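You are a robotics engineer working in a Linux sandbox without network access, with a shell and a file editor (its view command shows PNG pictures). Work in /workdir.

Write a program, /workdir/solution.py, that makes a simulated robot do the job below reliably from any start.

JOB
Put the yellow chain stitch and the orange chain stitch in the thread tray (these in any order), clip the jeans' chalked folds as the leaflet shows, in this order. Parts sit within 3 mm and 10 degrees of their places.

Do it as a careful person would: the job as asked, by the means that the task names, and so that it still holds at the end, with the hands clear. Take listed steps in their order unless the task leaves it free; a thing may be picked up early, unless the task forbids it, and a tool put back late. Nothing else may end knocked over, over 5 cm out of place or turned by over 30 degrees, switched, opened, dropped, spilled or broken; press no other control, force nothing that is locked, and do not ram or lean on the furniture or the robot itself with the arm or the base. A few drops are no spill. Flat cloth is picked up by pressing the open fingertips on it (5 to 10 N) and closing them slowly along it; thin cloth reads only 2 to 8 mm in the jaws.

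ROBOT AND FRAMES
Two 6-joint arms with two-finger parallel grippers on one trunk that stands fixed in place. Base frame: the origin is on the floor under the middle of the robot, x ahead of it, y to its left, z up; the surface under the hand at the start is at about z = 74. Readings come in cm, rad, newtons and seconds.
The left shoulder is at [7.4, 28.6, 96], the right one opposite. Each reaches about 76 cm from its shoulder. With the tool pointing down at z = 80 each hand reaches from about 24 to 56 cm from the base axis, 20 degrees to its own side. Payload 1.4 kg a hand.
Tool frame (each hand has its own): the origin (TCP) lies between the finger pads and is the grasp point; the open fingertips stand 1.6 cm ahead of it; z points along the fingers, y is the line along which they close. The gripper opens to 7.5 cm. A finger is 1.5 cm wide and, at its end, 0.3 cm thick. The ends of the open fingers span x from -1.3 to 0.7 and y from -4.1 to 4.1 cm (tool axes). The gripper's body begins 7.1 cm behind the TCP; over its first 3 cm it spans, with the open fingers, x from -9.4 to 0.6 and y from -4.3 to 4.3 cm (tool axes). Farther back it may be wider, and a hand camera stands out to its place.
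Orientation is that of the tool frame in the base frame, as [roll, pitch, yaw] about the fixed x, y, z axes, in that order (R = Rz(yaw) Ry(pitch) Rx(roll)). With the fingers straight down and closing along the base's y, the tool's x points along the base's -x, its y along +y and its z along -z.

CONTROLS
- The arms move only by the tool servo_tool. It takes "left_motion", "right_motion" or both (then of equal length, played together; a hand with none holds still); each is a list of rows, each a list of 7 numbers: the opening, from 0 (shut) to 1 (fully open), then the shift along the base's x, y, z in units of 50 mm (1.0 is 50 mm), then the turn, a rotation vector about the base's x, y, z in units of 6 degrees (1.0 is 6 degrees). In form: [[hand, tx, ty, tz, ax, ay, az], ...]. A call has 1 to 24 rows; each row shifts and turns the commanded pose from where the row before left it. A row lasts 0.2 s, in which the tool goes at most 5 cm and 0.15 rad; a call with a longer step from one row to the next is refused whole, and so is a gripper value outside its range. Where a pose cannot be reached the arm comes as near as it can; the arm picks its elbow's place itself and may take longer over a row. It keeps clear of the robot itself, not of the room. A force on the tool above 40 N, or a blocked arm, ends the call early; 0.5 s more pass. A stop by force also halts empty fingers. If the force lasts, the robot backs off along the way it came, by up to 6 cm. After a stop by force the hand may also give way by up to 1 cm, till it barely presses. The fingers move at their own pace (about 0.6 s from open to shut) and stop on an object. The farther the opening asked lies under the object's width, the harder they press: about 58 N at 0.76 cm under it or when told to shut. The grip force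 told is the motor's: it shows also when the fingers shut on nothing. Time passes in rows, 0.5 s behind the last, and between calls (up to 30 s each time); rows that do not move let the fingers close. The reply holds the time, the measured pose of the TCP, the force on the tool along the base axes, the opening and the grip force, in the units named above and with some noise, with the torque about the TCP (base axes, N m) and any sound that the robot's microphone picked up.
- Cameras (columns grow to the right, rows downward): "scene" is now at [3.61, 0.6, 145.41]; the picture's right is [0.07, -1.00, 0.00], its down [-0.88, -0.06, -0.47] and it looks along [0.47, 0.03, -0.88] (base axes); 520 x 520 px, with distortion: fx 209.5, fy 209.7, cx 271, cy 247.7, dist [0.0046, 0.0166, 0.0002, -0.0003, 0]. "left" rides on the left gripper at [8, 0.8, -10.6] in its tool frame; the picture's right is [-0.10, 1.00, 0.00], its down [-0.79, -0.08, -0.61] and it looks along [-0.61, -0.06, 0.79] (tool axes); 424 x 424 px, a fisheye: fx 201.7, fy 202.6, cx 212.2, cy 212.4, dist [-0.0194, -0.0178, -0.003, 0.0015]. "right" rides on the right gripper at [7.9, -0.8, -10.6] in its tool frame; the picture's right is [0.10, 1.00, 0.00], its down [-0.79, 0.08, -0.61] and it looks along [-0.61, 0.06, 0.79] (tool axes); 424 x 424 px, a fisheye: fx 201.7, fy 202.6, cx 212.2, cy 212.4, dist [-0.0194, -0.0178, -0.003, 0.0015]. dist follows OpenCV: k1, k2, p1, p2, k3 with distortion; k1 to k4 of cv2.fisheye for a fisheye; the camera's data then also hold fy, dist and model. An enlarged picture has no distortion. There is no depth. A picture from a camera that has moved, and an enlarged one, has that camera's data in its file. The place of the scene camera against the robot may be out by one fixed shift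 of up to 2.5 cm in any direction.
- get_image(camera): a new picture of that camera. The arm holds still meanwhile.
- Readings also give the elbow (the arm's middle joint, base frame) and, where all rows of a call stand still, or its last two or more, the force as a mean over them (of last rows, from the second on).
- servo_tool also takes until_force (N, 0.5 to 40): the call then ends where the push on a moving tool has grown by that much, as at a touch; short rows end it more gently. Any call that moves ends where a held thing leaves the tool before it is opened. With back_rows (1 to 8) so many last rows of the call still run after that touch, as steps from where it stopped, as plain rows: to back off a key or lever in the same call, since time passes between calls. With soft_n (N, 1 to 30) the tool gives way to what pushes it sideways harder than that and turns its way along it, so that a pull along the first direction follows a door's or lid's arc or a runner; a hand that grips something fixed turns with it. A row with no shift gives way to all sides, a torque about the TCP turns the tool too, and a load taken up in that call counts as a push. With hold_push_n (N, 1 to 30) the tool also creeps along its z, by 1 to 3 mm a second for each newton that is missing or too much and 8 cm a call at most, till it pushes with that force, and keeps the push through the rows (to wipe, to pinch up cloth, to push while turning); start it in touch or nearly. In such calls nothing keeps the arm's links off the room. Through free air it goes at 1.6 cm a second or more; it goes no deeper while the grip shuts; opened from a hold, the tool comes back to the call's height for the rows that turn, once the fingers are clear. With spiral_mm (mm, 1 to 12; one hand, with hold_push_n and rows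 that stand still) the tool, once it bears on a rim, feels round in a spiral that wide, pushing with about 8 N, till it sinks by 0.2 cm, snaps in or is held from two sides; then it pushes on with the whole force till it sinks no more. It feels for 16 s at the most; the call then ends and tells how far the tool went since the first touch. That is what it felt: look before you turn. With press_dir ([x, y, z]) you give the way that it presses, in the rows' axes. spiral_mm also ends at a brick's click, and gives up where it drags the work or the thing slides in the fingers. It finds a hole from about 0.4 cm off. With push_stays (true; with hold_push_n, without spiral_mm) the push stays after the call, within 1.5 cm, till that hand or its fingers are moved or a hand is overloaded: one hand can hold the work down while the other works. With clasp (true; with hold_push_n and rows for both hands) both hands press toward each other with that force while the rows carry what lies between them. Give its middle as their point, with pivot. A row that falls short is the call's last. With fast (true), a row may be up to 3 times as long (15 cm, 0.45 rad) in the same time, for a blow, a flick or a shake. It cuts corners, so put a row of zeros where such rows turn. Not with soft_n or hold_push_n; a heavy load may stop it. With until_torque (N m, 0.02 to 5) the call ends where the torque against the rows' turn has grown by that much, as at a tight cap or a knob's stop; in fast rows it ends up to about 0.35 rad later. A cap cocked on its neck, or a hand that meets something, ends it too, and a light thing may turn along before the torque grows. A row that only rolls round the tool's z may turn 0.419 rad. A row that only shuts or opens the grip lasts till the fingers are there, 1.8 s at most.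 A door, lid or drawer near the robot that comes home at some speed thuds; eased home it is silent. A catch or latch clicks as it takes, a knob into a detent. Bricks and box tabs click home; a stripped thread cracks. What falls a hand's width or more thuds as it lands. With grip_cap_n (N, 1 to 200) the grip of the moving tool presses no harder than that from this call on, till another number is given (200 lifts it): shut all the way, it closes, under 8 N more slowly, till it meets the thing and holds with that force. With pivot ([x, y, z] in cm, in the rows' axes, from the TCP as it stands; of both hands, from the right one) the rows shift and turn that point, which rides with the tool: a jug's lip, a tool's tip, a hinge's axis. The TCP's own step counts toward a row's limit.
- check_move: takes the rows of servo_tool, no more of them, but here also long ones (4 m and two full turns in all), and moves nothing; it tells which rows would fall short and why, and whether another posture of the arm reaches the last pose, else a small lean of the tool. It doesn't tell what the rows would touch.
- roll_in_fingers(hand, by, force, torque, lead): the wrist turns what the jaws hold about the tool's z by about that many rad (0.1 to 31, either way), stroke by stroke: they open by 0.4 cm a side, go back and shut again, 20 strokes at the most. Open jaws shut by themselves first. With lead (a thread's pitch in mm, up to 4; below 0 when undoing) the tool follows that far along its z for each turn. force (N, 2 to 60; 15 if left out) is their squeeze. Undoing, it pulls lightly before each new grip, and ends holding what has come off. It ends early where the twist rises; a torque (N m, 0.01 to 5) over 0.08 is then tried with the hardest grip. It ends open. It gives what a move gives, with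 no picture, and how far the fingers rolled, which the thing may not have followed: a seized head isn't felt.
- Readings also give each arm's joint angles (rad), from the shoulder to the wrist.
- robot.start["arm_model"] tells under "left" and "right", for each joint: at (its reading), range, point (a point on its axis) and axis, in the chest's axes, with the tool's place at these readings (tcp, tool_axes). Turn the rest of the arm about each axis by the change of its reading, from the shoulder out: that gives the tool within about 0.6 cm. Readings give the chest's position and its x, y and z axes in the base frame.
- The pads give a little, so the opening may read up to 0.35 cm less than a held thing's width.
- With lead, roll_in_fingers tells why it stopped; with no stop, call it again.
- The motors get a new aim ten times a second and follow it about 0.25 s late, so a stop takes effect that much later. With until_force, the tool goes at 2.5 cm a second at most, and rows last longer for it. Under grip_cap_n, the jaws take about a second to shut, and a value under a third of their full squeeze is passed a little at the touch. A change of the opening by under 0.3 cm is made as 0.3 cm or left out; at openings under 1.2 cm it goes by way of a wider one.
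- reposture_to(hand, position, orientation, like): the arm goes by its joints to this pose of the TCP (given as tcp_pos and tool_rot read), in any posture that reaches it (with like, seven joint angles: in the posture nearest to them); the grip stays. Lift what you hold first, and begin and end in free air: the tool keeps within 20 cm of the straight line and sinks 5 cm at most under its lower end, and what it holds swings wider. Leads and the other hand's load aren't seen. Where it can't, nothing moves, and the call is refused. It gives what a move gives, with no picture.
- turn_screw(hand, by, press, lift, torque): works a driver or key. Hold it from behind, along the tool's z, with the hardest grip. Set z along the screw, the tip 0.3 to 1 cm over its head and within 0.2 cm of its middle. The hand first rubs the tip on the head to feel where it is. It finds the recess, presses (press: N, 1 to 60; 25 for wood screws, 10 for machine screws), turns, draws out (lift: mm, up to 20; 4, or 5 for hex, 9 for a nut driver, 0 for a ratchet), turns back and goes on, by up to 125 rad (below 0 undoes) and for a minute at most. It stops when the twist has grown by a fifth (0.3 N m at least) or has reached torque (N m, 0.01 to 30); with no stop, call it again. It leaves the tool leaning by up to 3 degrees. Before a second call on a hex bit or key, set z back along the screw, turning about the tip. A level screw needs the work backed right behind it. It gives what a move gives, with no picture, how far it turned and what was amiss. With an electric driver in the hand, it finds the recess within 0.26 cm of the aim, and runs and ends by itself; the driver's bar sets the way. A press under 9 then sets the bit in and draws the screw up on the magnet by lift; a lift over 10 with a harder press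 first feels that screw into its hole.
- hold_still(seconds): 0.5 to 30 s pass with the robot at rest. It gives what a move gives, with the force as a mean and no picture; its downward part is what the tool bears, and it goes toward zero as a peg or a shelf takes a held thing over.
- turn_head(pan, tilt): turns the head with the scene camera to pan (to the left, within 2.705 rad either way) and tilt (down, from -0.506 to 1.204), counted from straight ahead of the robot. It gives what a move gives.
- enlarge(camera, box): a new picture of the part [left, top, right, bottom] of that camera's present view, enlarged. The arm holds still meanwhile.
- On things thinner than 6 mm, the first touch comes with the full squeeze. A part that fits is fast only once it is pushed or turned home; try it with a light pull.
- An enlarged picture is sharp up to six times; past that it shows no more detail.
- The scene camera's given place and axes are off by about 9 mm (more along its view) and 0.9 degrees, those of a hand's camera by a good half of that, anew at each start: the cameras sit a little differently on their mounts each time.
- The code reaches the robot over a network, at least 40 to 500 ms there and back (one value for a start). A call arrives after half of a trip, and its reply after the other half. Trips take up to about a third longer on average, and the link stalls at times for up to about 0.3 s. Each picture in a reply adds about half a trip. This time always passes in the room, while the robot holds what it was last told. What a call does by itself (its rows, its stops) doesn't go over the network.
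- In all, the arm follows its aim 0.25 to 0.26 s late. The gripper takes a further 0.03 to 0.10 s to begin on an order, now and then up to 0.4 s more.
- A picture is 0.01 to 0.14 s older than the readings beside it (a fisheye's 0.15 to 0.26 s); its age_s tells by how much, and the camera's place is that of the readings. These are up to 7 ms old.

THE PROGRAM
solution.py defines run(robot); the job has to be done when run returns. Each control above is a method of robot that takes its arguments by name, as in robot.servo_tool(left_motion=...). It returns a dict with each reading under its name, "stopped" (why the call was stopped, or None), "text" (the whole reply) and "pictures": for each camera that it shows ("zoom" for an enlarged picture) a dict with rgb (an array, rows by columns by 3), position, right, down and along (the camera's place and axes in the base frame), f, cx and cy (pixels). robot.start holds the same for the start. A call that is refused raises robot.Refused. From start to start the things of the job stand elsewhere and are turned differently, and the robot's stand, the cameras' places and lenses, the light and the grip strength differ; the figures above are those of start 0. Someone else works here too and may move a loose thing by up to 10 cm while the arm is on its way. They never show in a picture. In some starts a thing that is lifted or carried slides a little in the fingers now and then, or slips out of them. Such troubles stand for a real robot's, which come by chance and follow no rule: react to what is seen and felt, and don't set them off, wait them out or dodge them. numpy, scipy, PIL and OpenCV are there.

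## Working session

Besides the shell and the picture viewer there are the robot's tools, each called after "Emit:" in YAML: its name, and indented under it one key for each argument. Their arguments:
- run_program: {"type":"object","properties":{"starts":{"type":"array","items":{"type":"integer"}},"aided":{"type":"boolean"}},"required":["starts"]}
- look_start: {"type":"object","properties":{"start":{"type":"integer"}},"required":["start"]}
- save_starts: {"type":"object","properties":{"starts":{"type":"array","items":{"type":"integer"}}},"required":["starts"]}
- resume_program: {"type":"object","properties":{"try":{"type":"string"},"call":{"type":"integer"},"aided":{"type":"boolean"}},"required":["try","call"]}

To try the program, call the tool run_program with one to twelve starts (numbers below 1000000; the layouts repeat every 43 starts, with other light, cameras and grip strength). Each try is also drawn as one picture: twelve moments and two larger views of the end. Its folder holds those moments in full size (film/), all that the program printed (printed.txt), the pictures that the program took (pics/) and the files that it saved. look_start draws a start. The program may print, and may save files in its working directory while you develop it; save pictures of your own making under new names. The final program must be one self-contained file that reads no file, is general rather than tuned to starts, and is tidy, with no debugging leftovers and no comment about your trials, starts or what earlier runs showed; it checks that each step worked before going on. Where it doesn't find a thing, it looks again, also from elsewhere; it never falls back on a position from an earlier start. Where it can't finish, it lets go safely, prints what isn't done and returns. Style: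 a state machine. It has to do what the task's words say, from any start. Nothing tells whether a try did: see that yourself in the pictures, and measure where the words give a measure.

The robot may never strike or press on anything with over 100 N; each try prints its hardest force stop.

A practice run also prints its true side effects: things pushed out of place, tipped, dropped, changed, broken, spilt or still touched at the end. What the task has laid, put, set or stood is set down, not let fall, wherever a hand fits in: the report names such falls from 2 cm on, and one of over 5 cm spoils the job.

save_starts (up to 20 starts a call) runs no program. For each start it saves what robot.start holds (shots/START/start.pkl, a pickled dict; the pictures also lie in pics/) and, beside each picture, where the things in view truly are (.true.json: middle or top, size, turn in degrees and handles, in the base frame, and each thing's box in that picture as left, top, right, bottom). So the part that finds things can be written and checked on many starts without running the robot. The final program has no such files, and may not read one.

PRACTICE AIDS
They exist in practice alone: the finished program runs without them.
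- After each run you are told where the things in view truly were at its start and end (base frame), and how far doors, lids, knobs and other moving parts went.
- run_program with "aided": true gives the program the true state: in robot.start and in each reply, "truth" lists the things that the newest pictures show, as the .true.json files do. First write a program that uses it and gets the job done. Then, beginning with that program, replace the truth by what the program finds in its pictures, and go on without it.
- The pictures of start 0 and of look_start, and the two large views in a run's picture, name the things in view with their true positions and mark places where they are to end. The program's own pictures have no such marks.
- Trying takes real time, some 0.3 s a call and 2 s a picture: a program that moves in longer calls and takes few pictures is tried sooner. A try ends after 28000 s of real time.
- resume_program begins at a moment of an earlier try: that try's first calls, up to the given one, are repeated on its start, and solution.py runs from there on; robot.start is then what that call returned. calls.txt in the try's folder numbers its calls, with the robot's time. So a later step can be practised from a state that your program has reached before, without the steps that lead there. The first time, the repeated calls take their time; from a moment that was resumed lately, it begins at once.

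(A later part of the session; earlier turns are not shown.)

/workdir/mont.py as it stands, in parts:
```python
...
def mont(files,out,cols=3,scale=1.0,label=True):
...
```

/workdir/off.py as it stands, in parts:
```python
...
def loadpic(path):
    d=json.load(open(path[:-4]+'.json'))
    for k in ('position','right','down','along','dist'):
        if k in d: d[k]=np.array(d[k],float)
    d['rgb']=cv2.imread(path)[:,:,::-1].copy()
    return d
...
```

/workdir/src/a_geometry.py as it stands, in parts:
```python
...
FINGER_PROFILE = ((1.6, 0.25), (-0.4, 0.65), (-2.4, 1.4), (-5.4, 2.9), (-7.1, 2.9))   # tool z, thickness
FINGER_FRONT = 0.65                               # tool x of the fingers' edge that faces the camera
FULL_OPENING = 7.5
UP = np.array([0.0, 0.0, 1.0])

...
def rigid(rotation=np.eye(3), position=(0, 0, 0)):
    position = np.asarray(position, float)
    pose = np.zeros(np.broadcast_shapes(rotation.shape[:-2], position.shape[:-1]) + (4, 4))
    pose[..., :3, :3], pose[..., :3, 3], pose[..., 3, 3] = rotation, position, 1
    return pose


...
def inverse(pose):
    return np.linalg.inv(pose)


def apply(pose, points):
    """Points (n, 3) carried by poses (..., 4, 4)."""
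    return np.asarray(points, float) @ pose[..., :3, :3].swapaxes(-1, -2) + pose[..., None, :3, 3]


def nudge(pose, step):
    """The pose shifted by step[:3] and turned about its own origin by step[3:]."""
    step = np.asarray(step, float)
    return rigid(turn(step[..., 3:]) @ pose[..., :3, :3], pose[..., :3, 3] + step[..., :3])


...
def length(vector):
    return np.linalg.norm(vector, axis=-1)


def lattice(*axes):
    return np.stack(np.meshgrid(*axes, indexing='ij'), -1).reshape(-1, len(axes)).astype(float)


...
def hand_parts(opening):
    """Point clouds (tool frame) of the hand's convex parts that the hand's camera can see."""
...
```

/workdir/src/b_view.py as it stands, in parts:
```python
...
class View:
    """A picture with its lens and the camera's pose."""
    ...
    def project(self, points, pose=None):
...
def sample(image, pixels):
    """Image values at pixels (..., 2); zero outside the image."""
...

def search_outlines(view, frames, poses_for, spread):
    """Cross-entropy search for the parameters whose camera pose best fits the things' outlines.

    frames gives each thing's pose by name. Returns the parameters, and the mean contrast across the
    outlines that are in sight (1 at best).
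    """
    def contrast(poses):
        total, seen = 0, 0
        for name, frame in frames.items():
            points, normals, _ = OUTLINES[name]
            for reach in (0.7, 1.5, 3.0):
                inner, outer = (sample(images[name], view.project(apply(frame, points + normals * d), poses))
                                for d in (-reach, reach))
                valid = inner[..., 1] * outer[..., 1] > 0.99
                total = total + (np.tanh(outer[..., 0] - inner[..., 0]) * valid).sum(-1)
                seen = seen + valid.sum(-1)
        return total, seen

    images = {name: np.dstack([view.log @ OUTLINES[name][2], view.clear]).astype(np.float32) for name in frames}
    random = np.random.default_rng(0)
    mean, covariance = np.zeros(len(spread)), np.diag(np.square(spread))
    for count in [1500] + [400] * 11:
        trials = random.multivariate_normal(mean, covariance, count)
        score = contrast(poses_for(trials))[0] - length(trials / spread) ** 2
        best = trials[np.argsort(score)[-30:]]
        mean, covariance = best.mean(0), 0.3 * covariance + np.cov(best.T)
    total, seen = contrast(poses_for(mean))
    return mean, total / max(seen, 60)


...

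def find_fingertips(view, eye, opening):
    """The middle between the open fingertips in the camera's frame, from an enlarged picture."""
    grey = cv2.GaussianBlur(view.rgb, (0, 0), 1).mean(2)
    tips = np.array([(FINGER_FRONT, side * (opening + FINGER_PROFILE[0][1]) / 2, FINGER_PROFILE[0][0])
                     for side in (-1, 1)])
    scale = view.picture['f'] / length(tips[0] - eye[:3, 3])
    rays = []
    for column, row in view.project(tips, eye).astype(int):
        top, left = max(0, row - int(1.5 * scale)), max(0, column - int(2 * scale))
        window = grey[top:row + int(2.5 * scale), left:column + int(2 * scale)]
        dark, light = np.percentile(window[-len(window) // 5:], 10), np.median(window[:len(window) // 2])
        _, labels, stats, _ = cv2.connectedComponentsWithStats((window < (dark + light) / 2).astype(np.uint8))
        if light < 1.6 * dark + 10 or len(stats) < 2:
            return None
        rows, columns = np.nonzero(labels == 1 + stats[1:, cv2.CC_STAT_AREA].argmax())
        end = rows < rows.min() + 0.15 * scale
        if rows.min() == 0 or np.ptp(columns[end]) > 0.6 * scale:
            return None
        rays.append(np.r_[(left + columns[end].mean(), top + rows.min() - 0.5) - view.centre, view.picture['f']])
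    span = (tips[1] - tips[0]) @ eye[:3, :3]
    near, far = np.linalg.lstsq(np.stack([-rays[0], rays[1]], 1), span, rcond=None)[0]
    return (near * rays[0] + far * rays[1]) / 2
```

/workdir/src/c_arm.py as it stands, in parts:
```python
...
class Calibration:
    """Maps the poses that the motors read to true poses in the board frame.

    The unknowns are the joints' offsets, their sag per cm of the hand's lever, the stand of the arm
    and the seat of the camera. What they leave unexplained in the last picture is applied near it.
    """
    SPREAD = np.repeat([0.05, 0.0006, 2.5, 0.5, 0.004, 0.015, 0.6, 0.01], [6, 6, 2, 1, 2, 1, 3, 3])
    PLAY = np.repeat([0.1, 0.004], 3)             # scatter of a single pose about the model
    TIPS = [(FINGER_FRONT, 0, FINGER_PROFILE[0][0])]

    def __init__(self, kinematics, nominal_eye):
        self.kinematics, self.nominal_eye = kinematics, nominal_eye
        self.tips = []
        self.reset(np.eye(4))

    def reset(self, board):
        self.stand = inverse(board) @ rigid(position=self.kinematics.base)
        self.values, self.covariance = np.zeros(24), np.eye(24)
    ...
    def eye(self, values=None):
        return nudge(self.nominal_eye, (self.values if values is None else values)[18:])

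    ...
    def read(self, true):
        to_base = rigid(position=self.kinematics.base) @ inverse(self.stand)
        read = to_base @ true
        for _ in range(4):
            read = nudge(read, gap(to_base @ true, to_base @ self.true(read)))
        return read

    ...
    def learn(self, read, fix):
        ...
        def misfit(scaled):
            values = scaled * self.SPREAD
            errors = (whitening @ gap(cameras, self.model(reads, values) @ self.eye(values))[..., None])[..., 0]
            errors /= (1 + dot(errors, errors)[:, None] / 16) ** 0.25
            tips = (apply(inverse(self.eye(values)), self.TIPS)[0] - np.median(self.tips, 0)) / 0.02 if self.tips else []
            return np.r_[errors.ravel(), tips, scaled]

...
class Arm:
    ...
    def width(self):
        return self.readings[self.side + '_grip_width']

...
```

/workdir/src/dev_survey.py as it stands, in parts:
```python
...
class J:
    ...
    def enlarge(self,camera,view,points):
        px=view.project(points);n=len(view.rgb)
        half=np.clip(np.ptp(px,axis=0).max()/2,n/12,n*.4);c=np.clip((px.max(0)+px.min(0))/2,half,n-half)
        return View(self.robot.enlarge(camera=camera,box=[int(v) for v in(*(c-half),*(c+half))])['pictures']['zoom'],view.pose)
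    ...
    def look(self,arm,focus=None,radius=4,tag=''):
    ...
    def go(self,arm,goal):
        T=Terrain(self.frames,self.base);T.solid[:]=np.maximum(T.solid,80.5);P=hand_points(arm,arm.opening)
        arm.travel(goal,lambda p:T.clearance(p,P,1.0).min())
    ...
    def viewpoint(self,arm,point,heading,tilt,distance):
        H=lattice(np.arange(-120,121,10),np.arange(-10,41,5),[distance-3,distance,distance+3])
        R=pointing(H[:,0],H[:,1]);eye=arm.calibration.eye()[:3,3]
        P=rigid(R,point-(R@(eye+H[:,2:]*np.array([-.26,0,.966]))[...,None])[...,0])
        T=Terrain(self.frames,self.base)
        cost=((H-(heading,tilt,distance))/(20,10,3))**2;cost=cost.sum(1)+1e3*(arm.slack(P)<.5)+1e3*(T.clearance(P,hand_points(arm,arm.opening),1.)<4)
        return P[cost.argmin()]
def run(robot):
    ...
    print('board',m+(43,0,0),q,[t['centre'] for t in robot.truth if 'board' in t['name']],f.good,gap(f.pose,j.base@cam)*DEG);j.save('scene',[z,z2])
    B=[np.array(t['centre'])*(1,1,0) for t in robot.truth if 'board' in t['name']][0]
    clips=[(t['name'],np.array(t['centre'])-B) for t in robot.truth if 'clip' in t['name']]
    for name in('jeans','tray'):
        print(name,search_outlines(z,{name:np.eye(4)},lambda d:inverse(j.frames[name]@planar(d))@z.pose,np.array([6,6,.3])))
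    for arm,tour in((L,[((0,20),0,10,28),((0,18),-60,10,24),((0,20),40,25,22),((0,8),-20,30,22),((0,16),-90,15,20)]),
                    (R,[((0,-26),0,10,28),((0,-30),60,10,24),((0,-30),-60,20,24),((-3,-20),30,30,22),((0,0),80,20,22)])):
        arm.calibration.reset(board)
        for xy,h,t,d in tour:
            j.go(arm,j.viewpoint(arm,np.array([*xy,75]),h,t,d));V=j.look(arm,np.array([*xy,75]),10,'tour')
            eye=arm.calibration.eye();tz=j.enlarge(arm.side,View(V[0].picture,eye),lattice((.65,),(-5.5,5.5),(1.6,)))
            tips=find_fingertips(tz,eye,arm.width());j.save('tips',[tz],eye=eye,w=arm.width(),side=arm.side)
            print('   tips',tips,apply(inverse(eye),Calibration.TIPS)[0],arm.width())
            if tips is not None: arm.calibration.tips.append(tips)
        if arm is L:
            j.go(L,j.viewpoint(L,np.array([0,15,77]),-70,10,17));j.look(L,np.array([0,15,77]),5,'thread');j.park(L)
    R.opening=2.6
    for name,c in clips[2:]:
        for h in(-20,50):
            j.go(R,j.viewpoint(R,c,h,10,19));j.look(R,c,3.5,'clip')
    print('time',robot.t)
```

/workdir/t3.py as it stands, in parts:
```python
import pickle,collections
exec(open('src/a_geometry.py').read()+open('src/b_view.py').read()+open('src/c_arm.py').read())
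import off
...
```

```bash
cd /workdir; ls runs/011_start6 runs/011_start6/pics | head -150; cat off.py mont.py ov.py
```

```text
runs/011_start6:
calls.txt
film
film.png
log.pkl
pics
printed.txt
solution.py

runs/011_start6/pics:
000_left.json
000_left.png
000_right.json
000_right.png
000_scene.json
000_scene.png
007_scene.json
007_scene.png
008_zoom.json
008_zoom.png
009_zoom.json
009_zoom.png
012_left.json
012_left.png
013_zoom.json
013_zoom.png
014_zoom.json
014_zoom.png
017_left.json
017_left.png
018_zoom.json
018_zoom.png
019_zoom.json
019_zoom.png
023_left.json
023_left.png
024_zoom.json
024_zoom.png
025_zoom.json
025_zoom.png
028_left.json
028_left.png
029_zoom.json
029_zoom.png
030_zoom.json
030_zoom.png
033_left.json
033_left.png
034_zoom.json
034_zoom.png
035_zoom.json
035_zoom.png
037_left.json
037_left.png
038_zoom.json
038_zoom.png
043_right.json
043_right.png
044_zoom.json
044_zoom.png
045_zoom.json
045_zoom.png
048_right.json
048_right.png
049_zoom.json
049_zoom.png
050_zoom.json
050_zoom.png
054_right.json
054_right.png
055_zoom.json
055_zoom.png
056_zoom.json
056_zoom.png
059_right.json
059_right.png
060_zoom.json
060_zoom.png
061_zoom.json
061_zoom.png
063_right.json
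063_right.png
064_zoom.json
064_zoom.png
065_zoom.json
065_zoom.png
068_right.json
068_right.png
069_zoom.json
069_zoom.png
071_right.json
071_right.png
072_zoom.json
072_zoom.png
075_right.json
075_right.png
076_zoom.json
076_zoom.png
079_right.json
079_right.png
080_zoom.json
080_zoom.png
082_right.json
082_right.png
084_zoom.json
084_zoom.png
086_right.json
086_right.png
087_zoom.json
087_zoom.png
090_right.json
090_right.png
091_zoom.json
091_zoom.png
093_right.json
093_right.png
094_zoom.json
094_zoom.png
097_right.json
097_right.png
098_zoom.json
098_zoom.png
100_right.json
100_right.png
101_zoom.json
101_zoom.png
104_right.json
104_right.png
105_zoom.json
105_zoom.png
109_right.json
109_right.png
110_zoom.json
110_zoom.png
112_right.json
112_right.png
113_zoom.json
113_zoom.png
116_right.json
116_right.png
117_zoom.json
117_zoom.png
import numpy as np, cv2, json, pickle, glob, os
from scipy.spatial.transform import Rotation as Rot
np.set_printoptions(precision=2, suppress=True, linewidth=200)
def loadpic(path):
    d=json.load(open(path[:-4]+'.json'))
    for k in ('position','right','down','along','dist'):
        if k in d: d[k]=np.array(d[k],float)
    d['rgb']=cv2.imread(path)[:,:,::-1].copy()
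    return d
def loadrun(run):
    """list of (n, name, args, reply, last readings, picture or None)"""
    log=pickle.load(open(f'{run}/log.pkl','rb'))
    files=sorted(f for f in glob.glob(f'{run}/pics/*.png') if not os.path.basename(f).startswith('000'))
    out=[];k=0
    for e in log:
        pic=None
        if e[1] in('get_image','enlarge'):
            pic=files[k];k+=1
        out.append((*e,pic))
    return out
def campose(p):
    R=np.array([p['right'],p['down'],p['along']]).T
    u,_,vt=np.linalg.svd(R)
    return u@vt,np.array(p['position'])
def proj(p,X,R=None,t=None):
    if R is None: R,t=campose(p)
    c=(X-t)@R
    fx=p['f'];fy=p.get('fy',fx)
    if p.get('model')=='fisheye':
        r=np.hypot(c[...,0],c[...,1])+1e-9; th=np.arctan2(r,c[...,2]); k=p['dist']; t2=th*th
        s=th*(1+t2*(k[0]+t2*(k[1]+t2*(k[2]+t2*k[3]))))/r
        s=np.where(th<1.3,s,1e3)
        x,y=c[...,0]*s,c[...,1]*s
    else:
        z=np.maximum(c[...,2],1e-3);x,y=c[...,0]/z,c[...,1]/z
        if p.get('model')=='radial':
            k=p['dist'];r2=x*x+y*y;g=1+r2*(k[0]+r2*(k[1]+r2*k[4]))
            x,y=x*g+2*k[2]*x*y+k[3]*(r2+2*x*x),y*g+k[2]*(r2+2*y*y)+2*k[3]*x*y
    return np.stack([fx*x+p['cx'],fy*y+p['cy']],-1)
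def ortho(p,x0,x1,y0,y1,z,res,R=None,t=None):
    xs=np.arange(x1,x0,-res);ys=np.arange(y1,y0,-res)
    X=np.stack([*np.meshgrid(xs,ys,indexing='ij'),np.full((len(xs),len(ys)),z)],-1)
    uv=proj(p,X,R,t).astype(np.float32)
    return cv2.remap(p['rgb'],uv[...,0],uv[...,1],cv2.INTER_CUBIC),xs,ys
import sys,cv2,numpy as np
def mont(files,out,cols=3,scale=1.0,label=True):
    ims=[]
    for f in files:
        im=cv2.imread(f) if isinstance(f,str) else f
        if scale!=1: im=cv2.resize(im,None,fx=scale,fy=scale,interpolation=cv2.INTER_CUBIC if scale>1 else cv2.INTER_AREA)
        im=im.copy()
        if label and isinstance(f,str): cv2.putText(im,f.split('/')[-1][:-4],(3,14),0,0.5,(0,255,255),1)
        ims.append(im)
    h=max(i.shape[0] for i in ims); w=max(i.shape[1] for i in ims)
    rows=(len(ims)+cols-1)//cols
    M=np.zeros((rows*h,min(cols,len(ims))*w,3),np.uint8)
    for k,i in enumerate(ims):
        M[k//cols*h:k//cols*h+i.shape[0],k%cols*w:k%cols*w+i.shape[1]]=i
    cv2.imwrite(out,M)
if __name__=='__main__':
    mont(sys.argv[4:],sys.argv[1],int(sys.argv[2]),float(sys.argv[3]))
from off import *
def box(c,s,yaw=0):
    c=np.array(c,float);s=np.array(s)/2;R=Rot.from_euler('z',yaw,degrees=True).as_matrix()
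    V=[c+R@(s*np.array([a,b,d])) for a in(-1,1) for b in(-1,1) for d in(-1,1)]
    return [(V[i],V[j]) for i in range(8) for j in range(i) if bin(i^j).count('1')==1]
def draw(p,R,t,segs,k=3,col=(0,255,255),im=None):
    if im is None: im=cv2.resize(p['rgb'][:,:,::-1],None,fx=k,fy=k,interpolation=cv2.INTER_CUBIC)
    for a,b in segs:
        X=np.linspace(a,b,20);uv=(proj(p,X,R,t)+.5)*k-.5
        if np.abs(uv).max()<1e4: cv2.polylines(im,[np.round(uv*16).astype(np.int32)],False,col,1,cv2.LINE_AA,4)
    return im
def orthogrid(p,R,t,x0,x1,y0,y1,z,res,gain=1.,step=1):
    im,xs,ys=ortho(p,x0,x1,y0,y1,z,res,R,t);im=np.clip(im[:,:,::-1]*gain,0,255).astype(np.uint8).copy()
    for x in np.arange(np.ceil(x0),x1,step):
        r=int(round((x1-x)/res));cv2.line(im,(0,r),(12,r),(0,255,255),1);cv2.putText(im,'%g'%x,(14,r+4),0,.4,(0,255,255),1)
    for y in np.arange(np.ceil(y0),y1,step):
        c=int(round((y1-y)/res));cv2.line(im,(c,0),(c,12),(0,255,255),1);cv2.putText(im,'%g'%y,(c-5,24),0,.4,(0,255,255),1)
        for x in np.arange(np.ceil(x0),x1,step): im[min(int(round((x1-x)/res)),len(im)-1),min(c,im.shape[1]-1)]=(0,255,255)
    return im
```

View /workdir/start0/pics/000_scene.png

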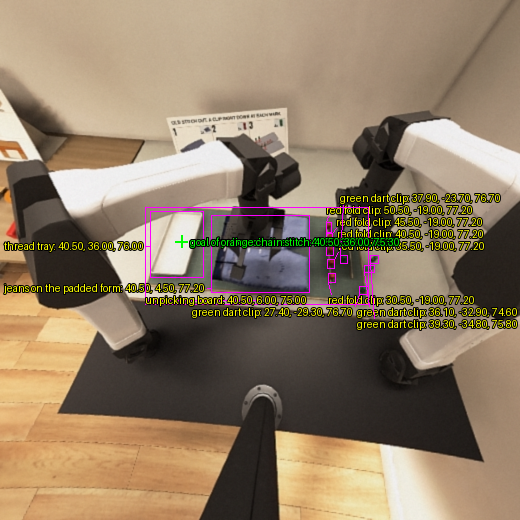

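```bash
cd /workdir; P=runs/011_start6/pics; python3 mont.py m1.png 4 0.8 $P/008_zoom.png $P/009_zoom.png $P/012_left.png $P/013_zoom.png $P/037_left.png $P/038_zoom.png $P/043_right.png $P/044_zoom.png $P/068_right.png $P/069_zoom.png $P/105_zoom.png $P/117_zoom.png; python3 mont.py m2.png 5 0.6 $P/014_zoom.png $P/019_zoom.png $P/025_zoom.png $P/030_zoom.png $P/035_zoom.png $P/045_zoom.png $P/050_zoom.png $P/056_zoom.png $P/061_zoom.png $P/065_zoom.png; cat $P/014_zoom.json
```

```text
{"position": [23.81, 11.11, 100.45], "right": [0.0836, 0.9964, 0.0143], "down": [0.6701, -0.0668, 0.7393], "along": [0.7376, -0.0522, -0.6733], "f": 499.0, "cx": 218.9, "cy": 282.4, "age_s": 0.186}
```

View /workdir/m1.png

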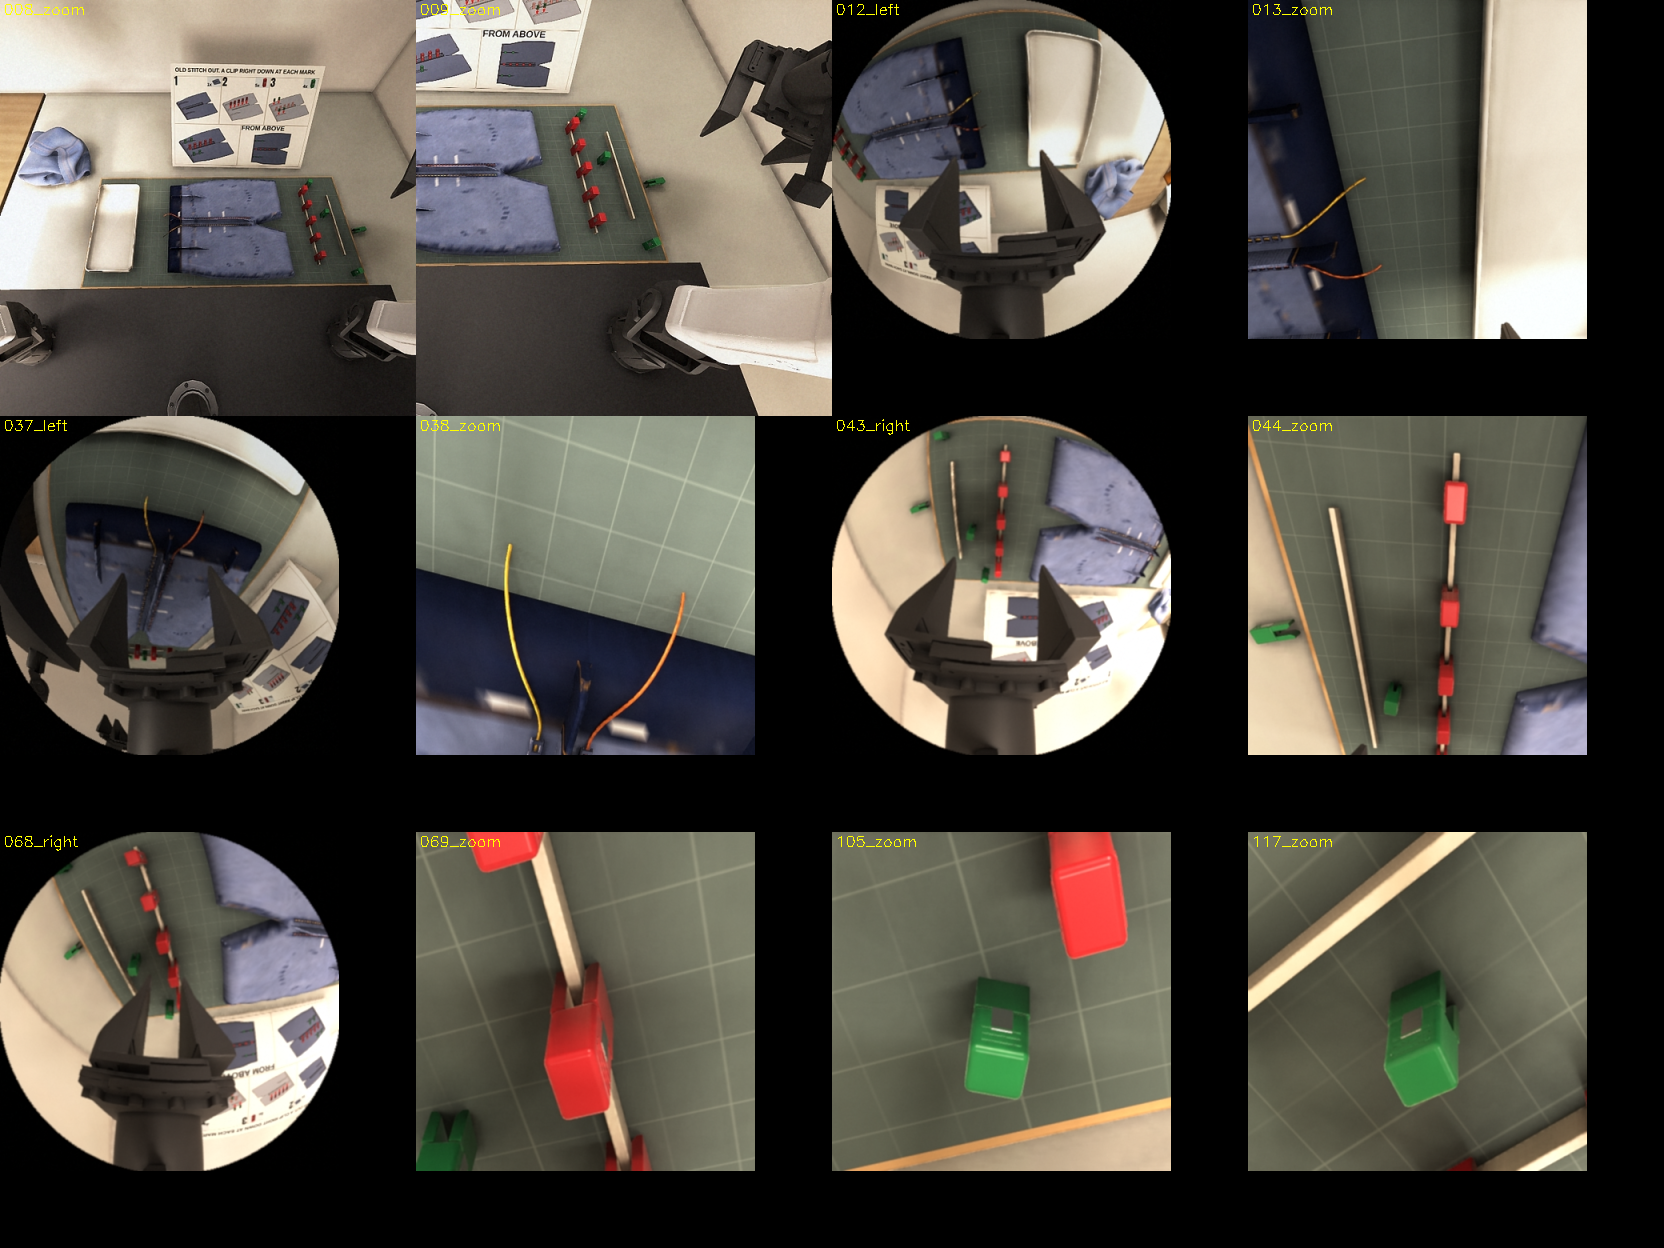

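View /workdir/m2.png

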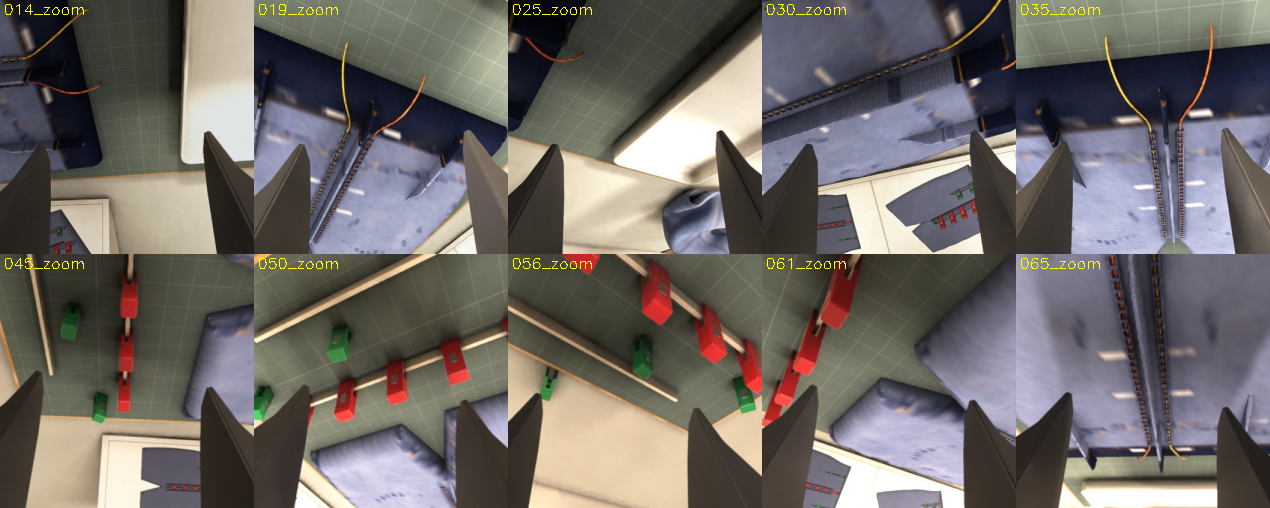

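```bash
cd /workdir; cat > dv.py <<'EOF'
import glob,os,pickle,sys,time
from off import loadpic
from mont import mont
import numpy as np,cv2
np.set_printoptions(precision=2,suppress=True,linewidth=220)
def src(*names):
    g={}
    code=''.join(open(f).read() for f in sorted(glob.glob('/workdir/src/[a-z]_*.py')) if not names or os.path.basename(f)[0] in names)
    open('/tmp/_src.py','w').write(code)
    exec(compile(code,'/tmp/_src.py','exec'),g);return g
def runpics(run): return sorted((f for f in glob.glob(f'{run}/pics/*.png') if not os.path.basename(f).startswith('000')),key=lambda f:int(os.path.basename(f).split('_')[0]))
def runlog(run): return pickle.load(open(f'{run}/log.pkl','rb'))
EOF
cat > t4.py <<'EOF'
from dv import *
globals().update(src())
run='runs/011_start6';P=runpics(run);ims=[]
for e in runlog(run):
    if e['tag']=='tips' and e['n'][0] in(8,17,22,28):
        p=loadpic(P[e['n'][0]]);eye=e['eye'].copy()
        good={'left':[-0.38,-1.45,13.79],'right':[-0.21,-2.15,13.5]}[e['side']]
        eye[:3,3]=np.array([.65,0,1.6])-eye[:3,:3]@good
        v=View(p,eye);im=cv2.resize(np.clip(p['rgb'][...,::-1]*1.6,0,255).astype(np.uint8),None,fx=4,fy=4,interpolation=cv2.INTER_CUBIC)
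        for part in hand_parts(e['w'])[:6]:
            px=(v.project(part)+.5)*4-.5
            cv2.polylines(im,[cv2.convexHull(px.astype(np.int32))],True,(0,255,255),1)
        ims.append(im[800:1696,:500]);ims.append(im[800:1696,-500:])
mont(ims,'m1.png',4,.8)
EOF
python3 t4.py
```

```text
(no output)
```

View /workdir/m1.png

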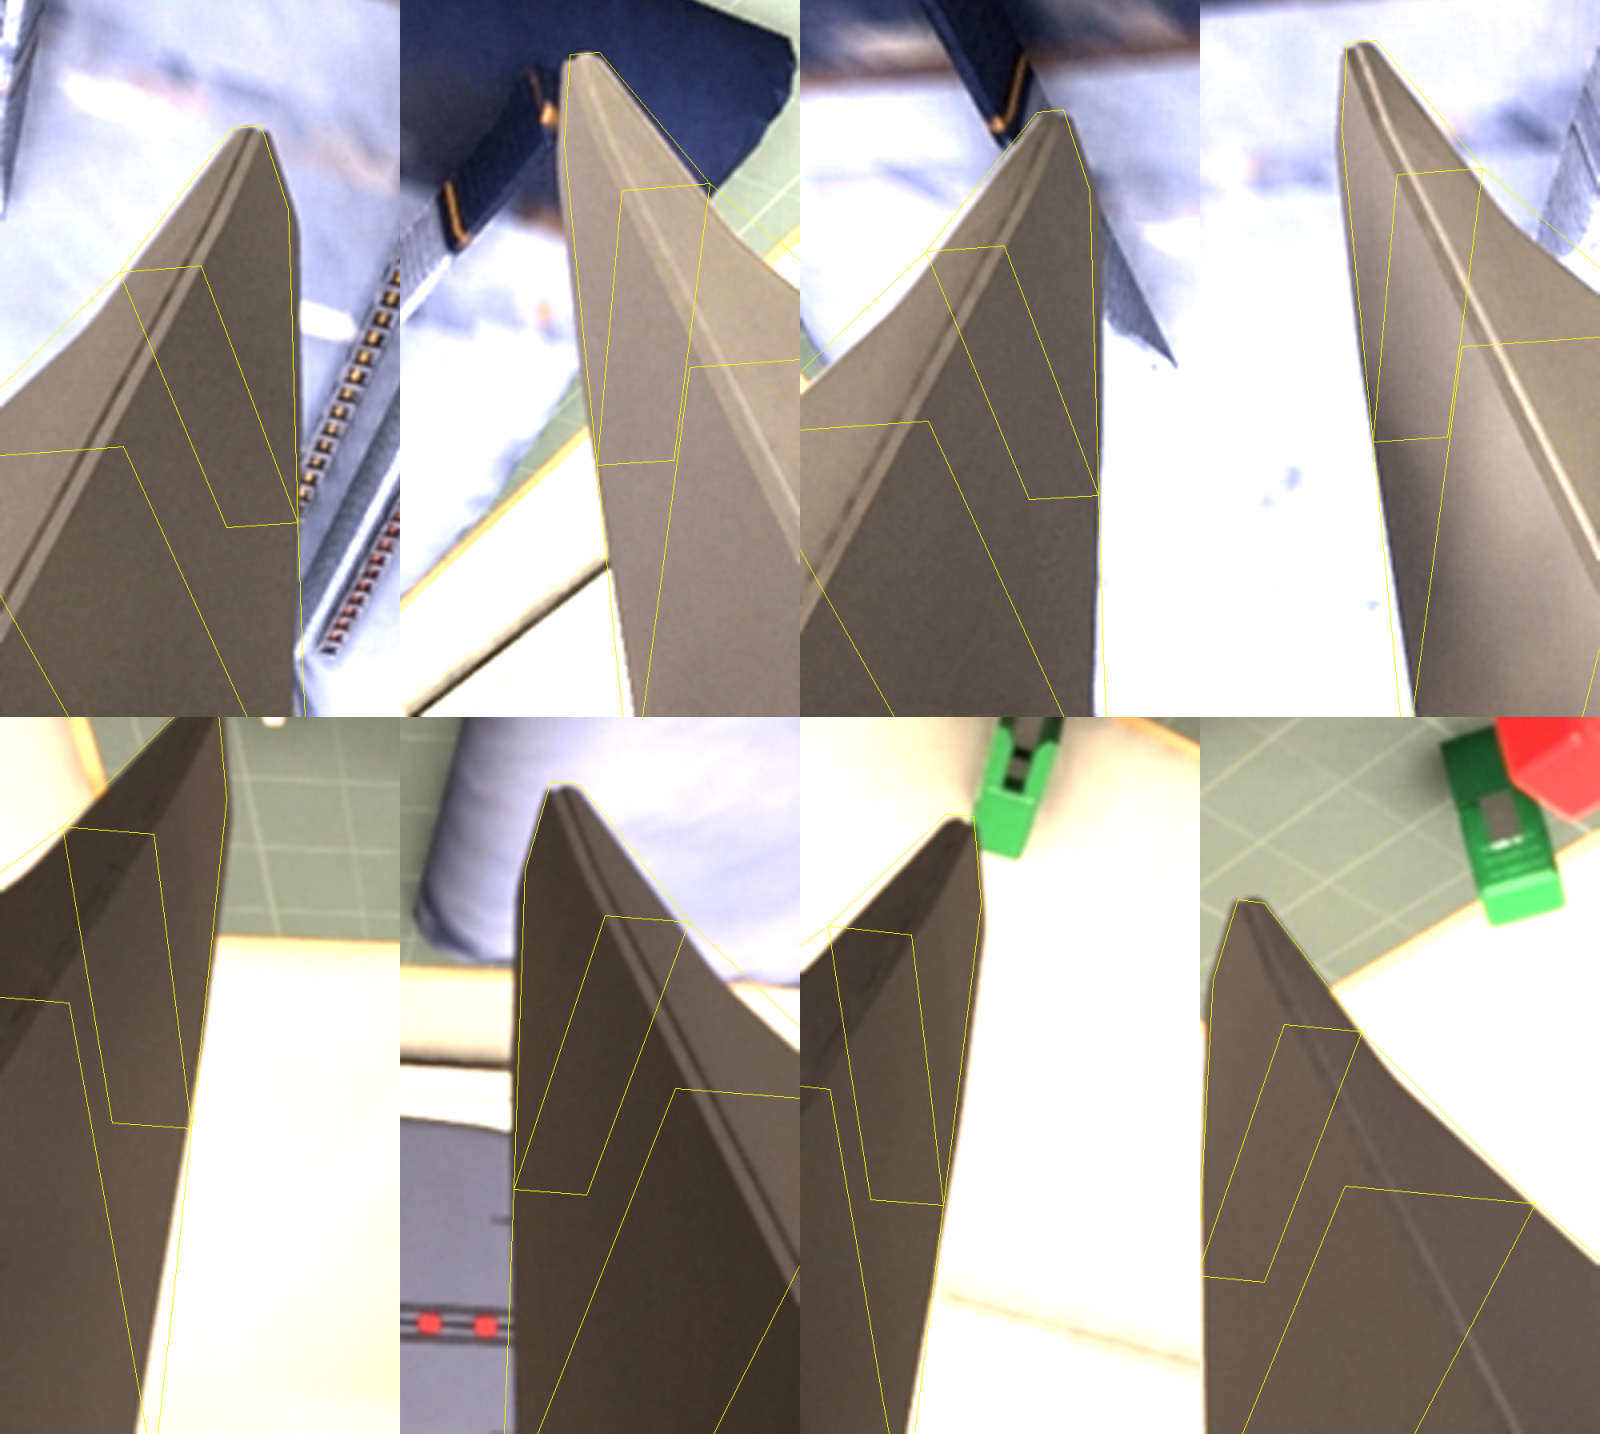

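```bash
cd /workdir; python3 - <<'EOF'
s=open('src/b_view.py').read()
i=s.index('def find_fingertips')
s=s[:i]+'''def find_fingertips(views, eye, opening):
    """The middle between the open fingertips in the camera's frame, from pictures with varied backgrounds."""
    def contrast(shifts):
        total = 0
        for view in views:
            pixels, ahead = (view.project(outline + d, rigid(position=shifts) @ eye) for d in (0, 0.01 * tangents))
            across = (ahead - pixels)[..., ::-1] * (-1, 1) / length(ahead - pixels)[..., None]
            for reach in (1, 3, 9):
                step = sample(view.log, pixels + reach * across) - sample(view.log, pixels - reach * across)
                total = total + np.tanh(1.5 * length(step)).sum(-1)
        return total

    edge = np.array([(FINGER_FRONT, 0.6, -0.4), (FINGER_FRONT, 0.23, 1.6), (FINGER_FRONT, 0, 1.6),
                     (-0.3, 0, 1.6), (-2.3, 0, -0.4)]) + (0, opening / 2, 0)
    outline = np.vstack([np.linspace(a, b, 12)[1:-1] * (1, side, 1) for side in (-1, 1) for a, b in zip(edge, edge[1:])])
    tangents = np.repeat([(b - a) * (1, side, 1) for side in (-1, 1) for a, b in zip(edge, edge[1:])], 10, 0)
    return apply(inverse(rigid(position=search(contrast, np.full(3, 0.6))) @ eye), FINGERTIPS)[0]
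'''
old=s[s.index("    random = np.random.default_rng(0)"):s.index("    total, seen = contrast(poses_for(mean))")]
s=s.replace(old,"    mean = search(lambda trials: contrast(poses_for(trials))[0], spread)\n")
s=s.replace('''def search_outlines(view, frames, poses_for, spread):
    """Cross-entropy search for the parameters whose camera pose best fits the things' outlines.
''','''def search(score, spread):
    """Cross-entropy search for the best scoring parameters, which lie about spread from zero."""
    random = np.random.default_rng(0)
    mean, covariance = np.zeros(len(spread)), np.diag(np.square(spread))
    for count in [1500] + [400] * 11:
        trials = random.multivariate_normal(mean, covariance, count)
        best = trials[np.argsort(score(trials) - length(trials / spread) ** 2)[-30:]]
        mean, covariance = best.mean(0), 0.3 * covariance + np.cov(best.T)
    return mean


def search_outlines(view, frames, poses_for, spread):
    """Search for the parameters whose camera pose best fits the things' outlines.
''')
open('src/b_view.py','w').write(s)
s=open('src/a_geometry.py').read()
s=s.replace("FULL_OPENING = 7.5\n","FINGERTIPS = [(FINGER_FRONT, 0, FINGER_PROFILE[0][0])]\nFULL_OPENING = 7.5\n")
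open('src/a_geometry.py','w').write(s)
s=open('src/c_arm.py').read()
s=s.replace("    TIPS = [(FINGER_FRONT, 0, FINGER_PROFILE[0][0])]\n","").replace("self.tips = []","self.tips = None                          # the fingertips' place in the camera's frame")
s=s.replace("tips = (apply(inverse(self.eye(values)), self.TIPS)[0] - np.median(self.tips, 0)) / 0.02 if self.tips else []","tips = [] if self.tips is None else (apply(inverse(self.eye(values)), FINGERTIPS)[0] - self.tips) / 0.02")
open('src/c_arm.py','w').write(s)
EOF
cat > t4.py <<'EOF'
from dv import *
globals().update(src())
run='runs/011_start6';P=runpics(run);ims=[]
for side in('left','right'):
    E=[e for e in runlog(run) if e['tag']=='tips' and e['side']==side]
    V=[View(loadpic(P[e['n'][0]]),np.eye(4)) for e in E]
    t=time.time();print(find_fingertips(V,E[0]['eye'],7.51),time.time()-t)
    for k in range(5): print('  ',find_fingertips(V[k:k+1],E[0]['eye'],7.51),find_fingertips(V[:k]+V[k+1:],nudge(E[0]['eye'],np.r_[np.random.randn(3)*.5,0,0,0]),7.51))
EOF
python3 t4.py
```

```text
[-0.39 -1.45 13.94] 0.4483373165130615
   [-0.39 -1.45 13.92] [-0.39 -1.45 13.94]
   [-0.39 -1.47 13.94] [-0.39 -1.45 13.94]
   [-0.39 -1.44 13.94] [-0.39 -1.45 13.94]
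   [-0.39 -1.44 13.93] [-0.39 -1.45 13.94]
   [-0.38 -1.45 13.97] [-0.39 -1.45 13.93]
[-0.22 -2.15 13.59] 0.45697522163391113
   [-0.22 -2.16 13.59] [-0.22 -2.15 13.59]
   [-0.22 -2.16 13.6 ] [-0.22 -2.15 13.58]
   [-0.22 -2.14 13.58] [-0.22 -2.16 13.59]
   [-0.22 -2.16 13.59] [-0.22 -2.15 13.59]
   [-0.22 -2.14 13.59] [-0.22 -2.16 13.59]
```

```bash
cd /workdir; python3 - <<'EOF'
s=open('src/dev_survey.py').read()
old=s[s.index("        for xy,h,t,d in tour:"):s.index("        if arm is L:")]
s=s.replace(old,'''        TZ=[]
        for xy,h,t,d in tour:
            j.go(arm,j.viewpoint(arm,np.array([*xy,75]),h,t,d));V=j.look(arm,np.array([*xy,75]),12,'tour')
            if len(TZ)<2:
                eye=arm.calibration.nominal_eye;TZ.append(j.enlarge(arm.side,View(V[0].picture,eye),lattice((.65,),(-5.5,5.5),(1.6,))))
                arm.calibration.tips=find_fingertips(TZ,eye,arm.width());print('   tips',arm.calibration.tips,apply(inverse(eye),FINGERTIPS)[0],arm.width())
''')
s=s.replace("for name,c in clips[2:]:","for name,c in clips[4:]:").replace("for h in(-20,50):","for h in(-30,50):")
open('src/dev_survey.py','w').write(s)
EOF
cat src/a_geometry.py src/b_view.py src/c_arm.py src/d_terrain.py src/dev_survey.py > solution.py; python3 -c "import solution"
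```

```text
(no output)
```

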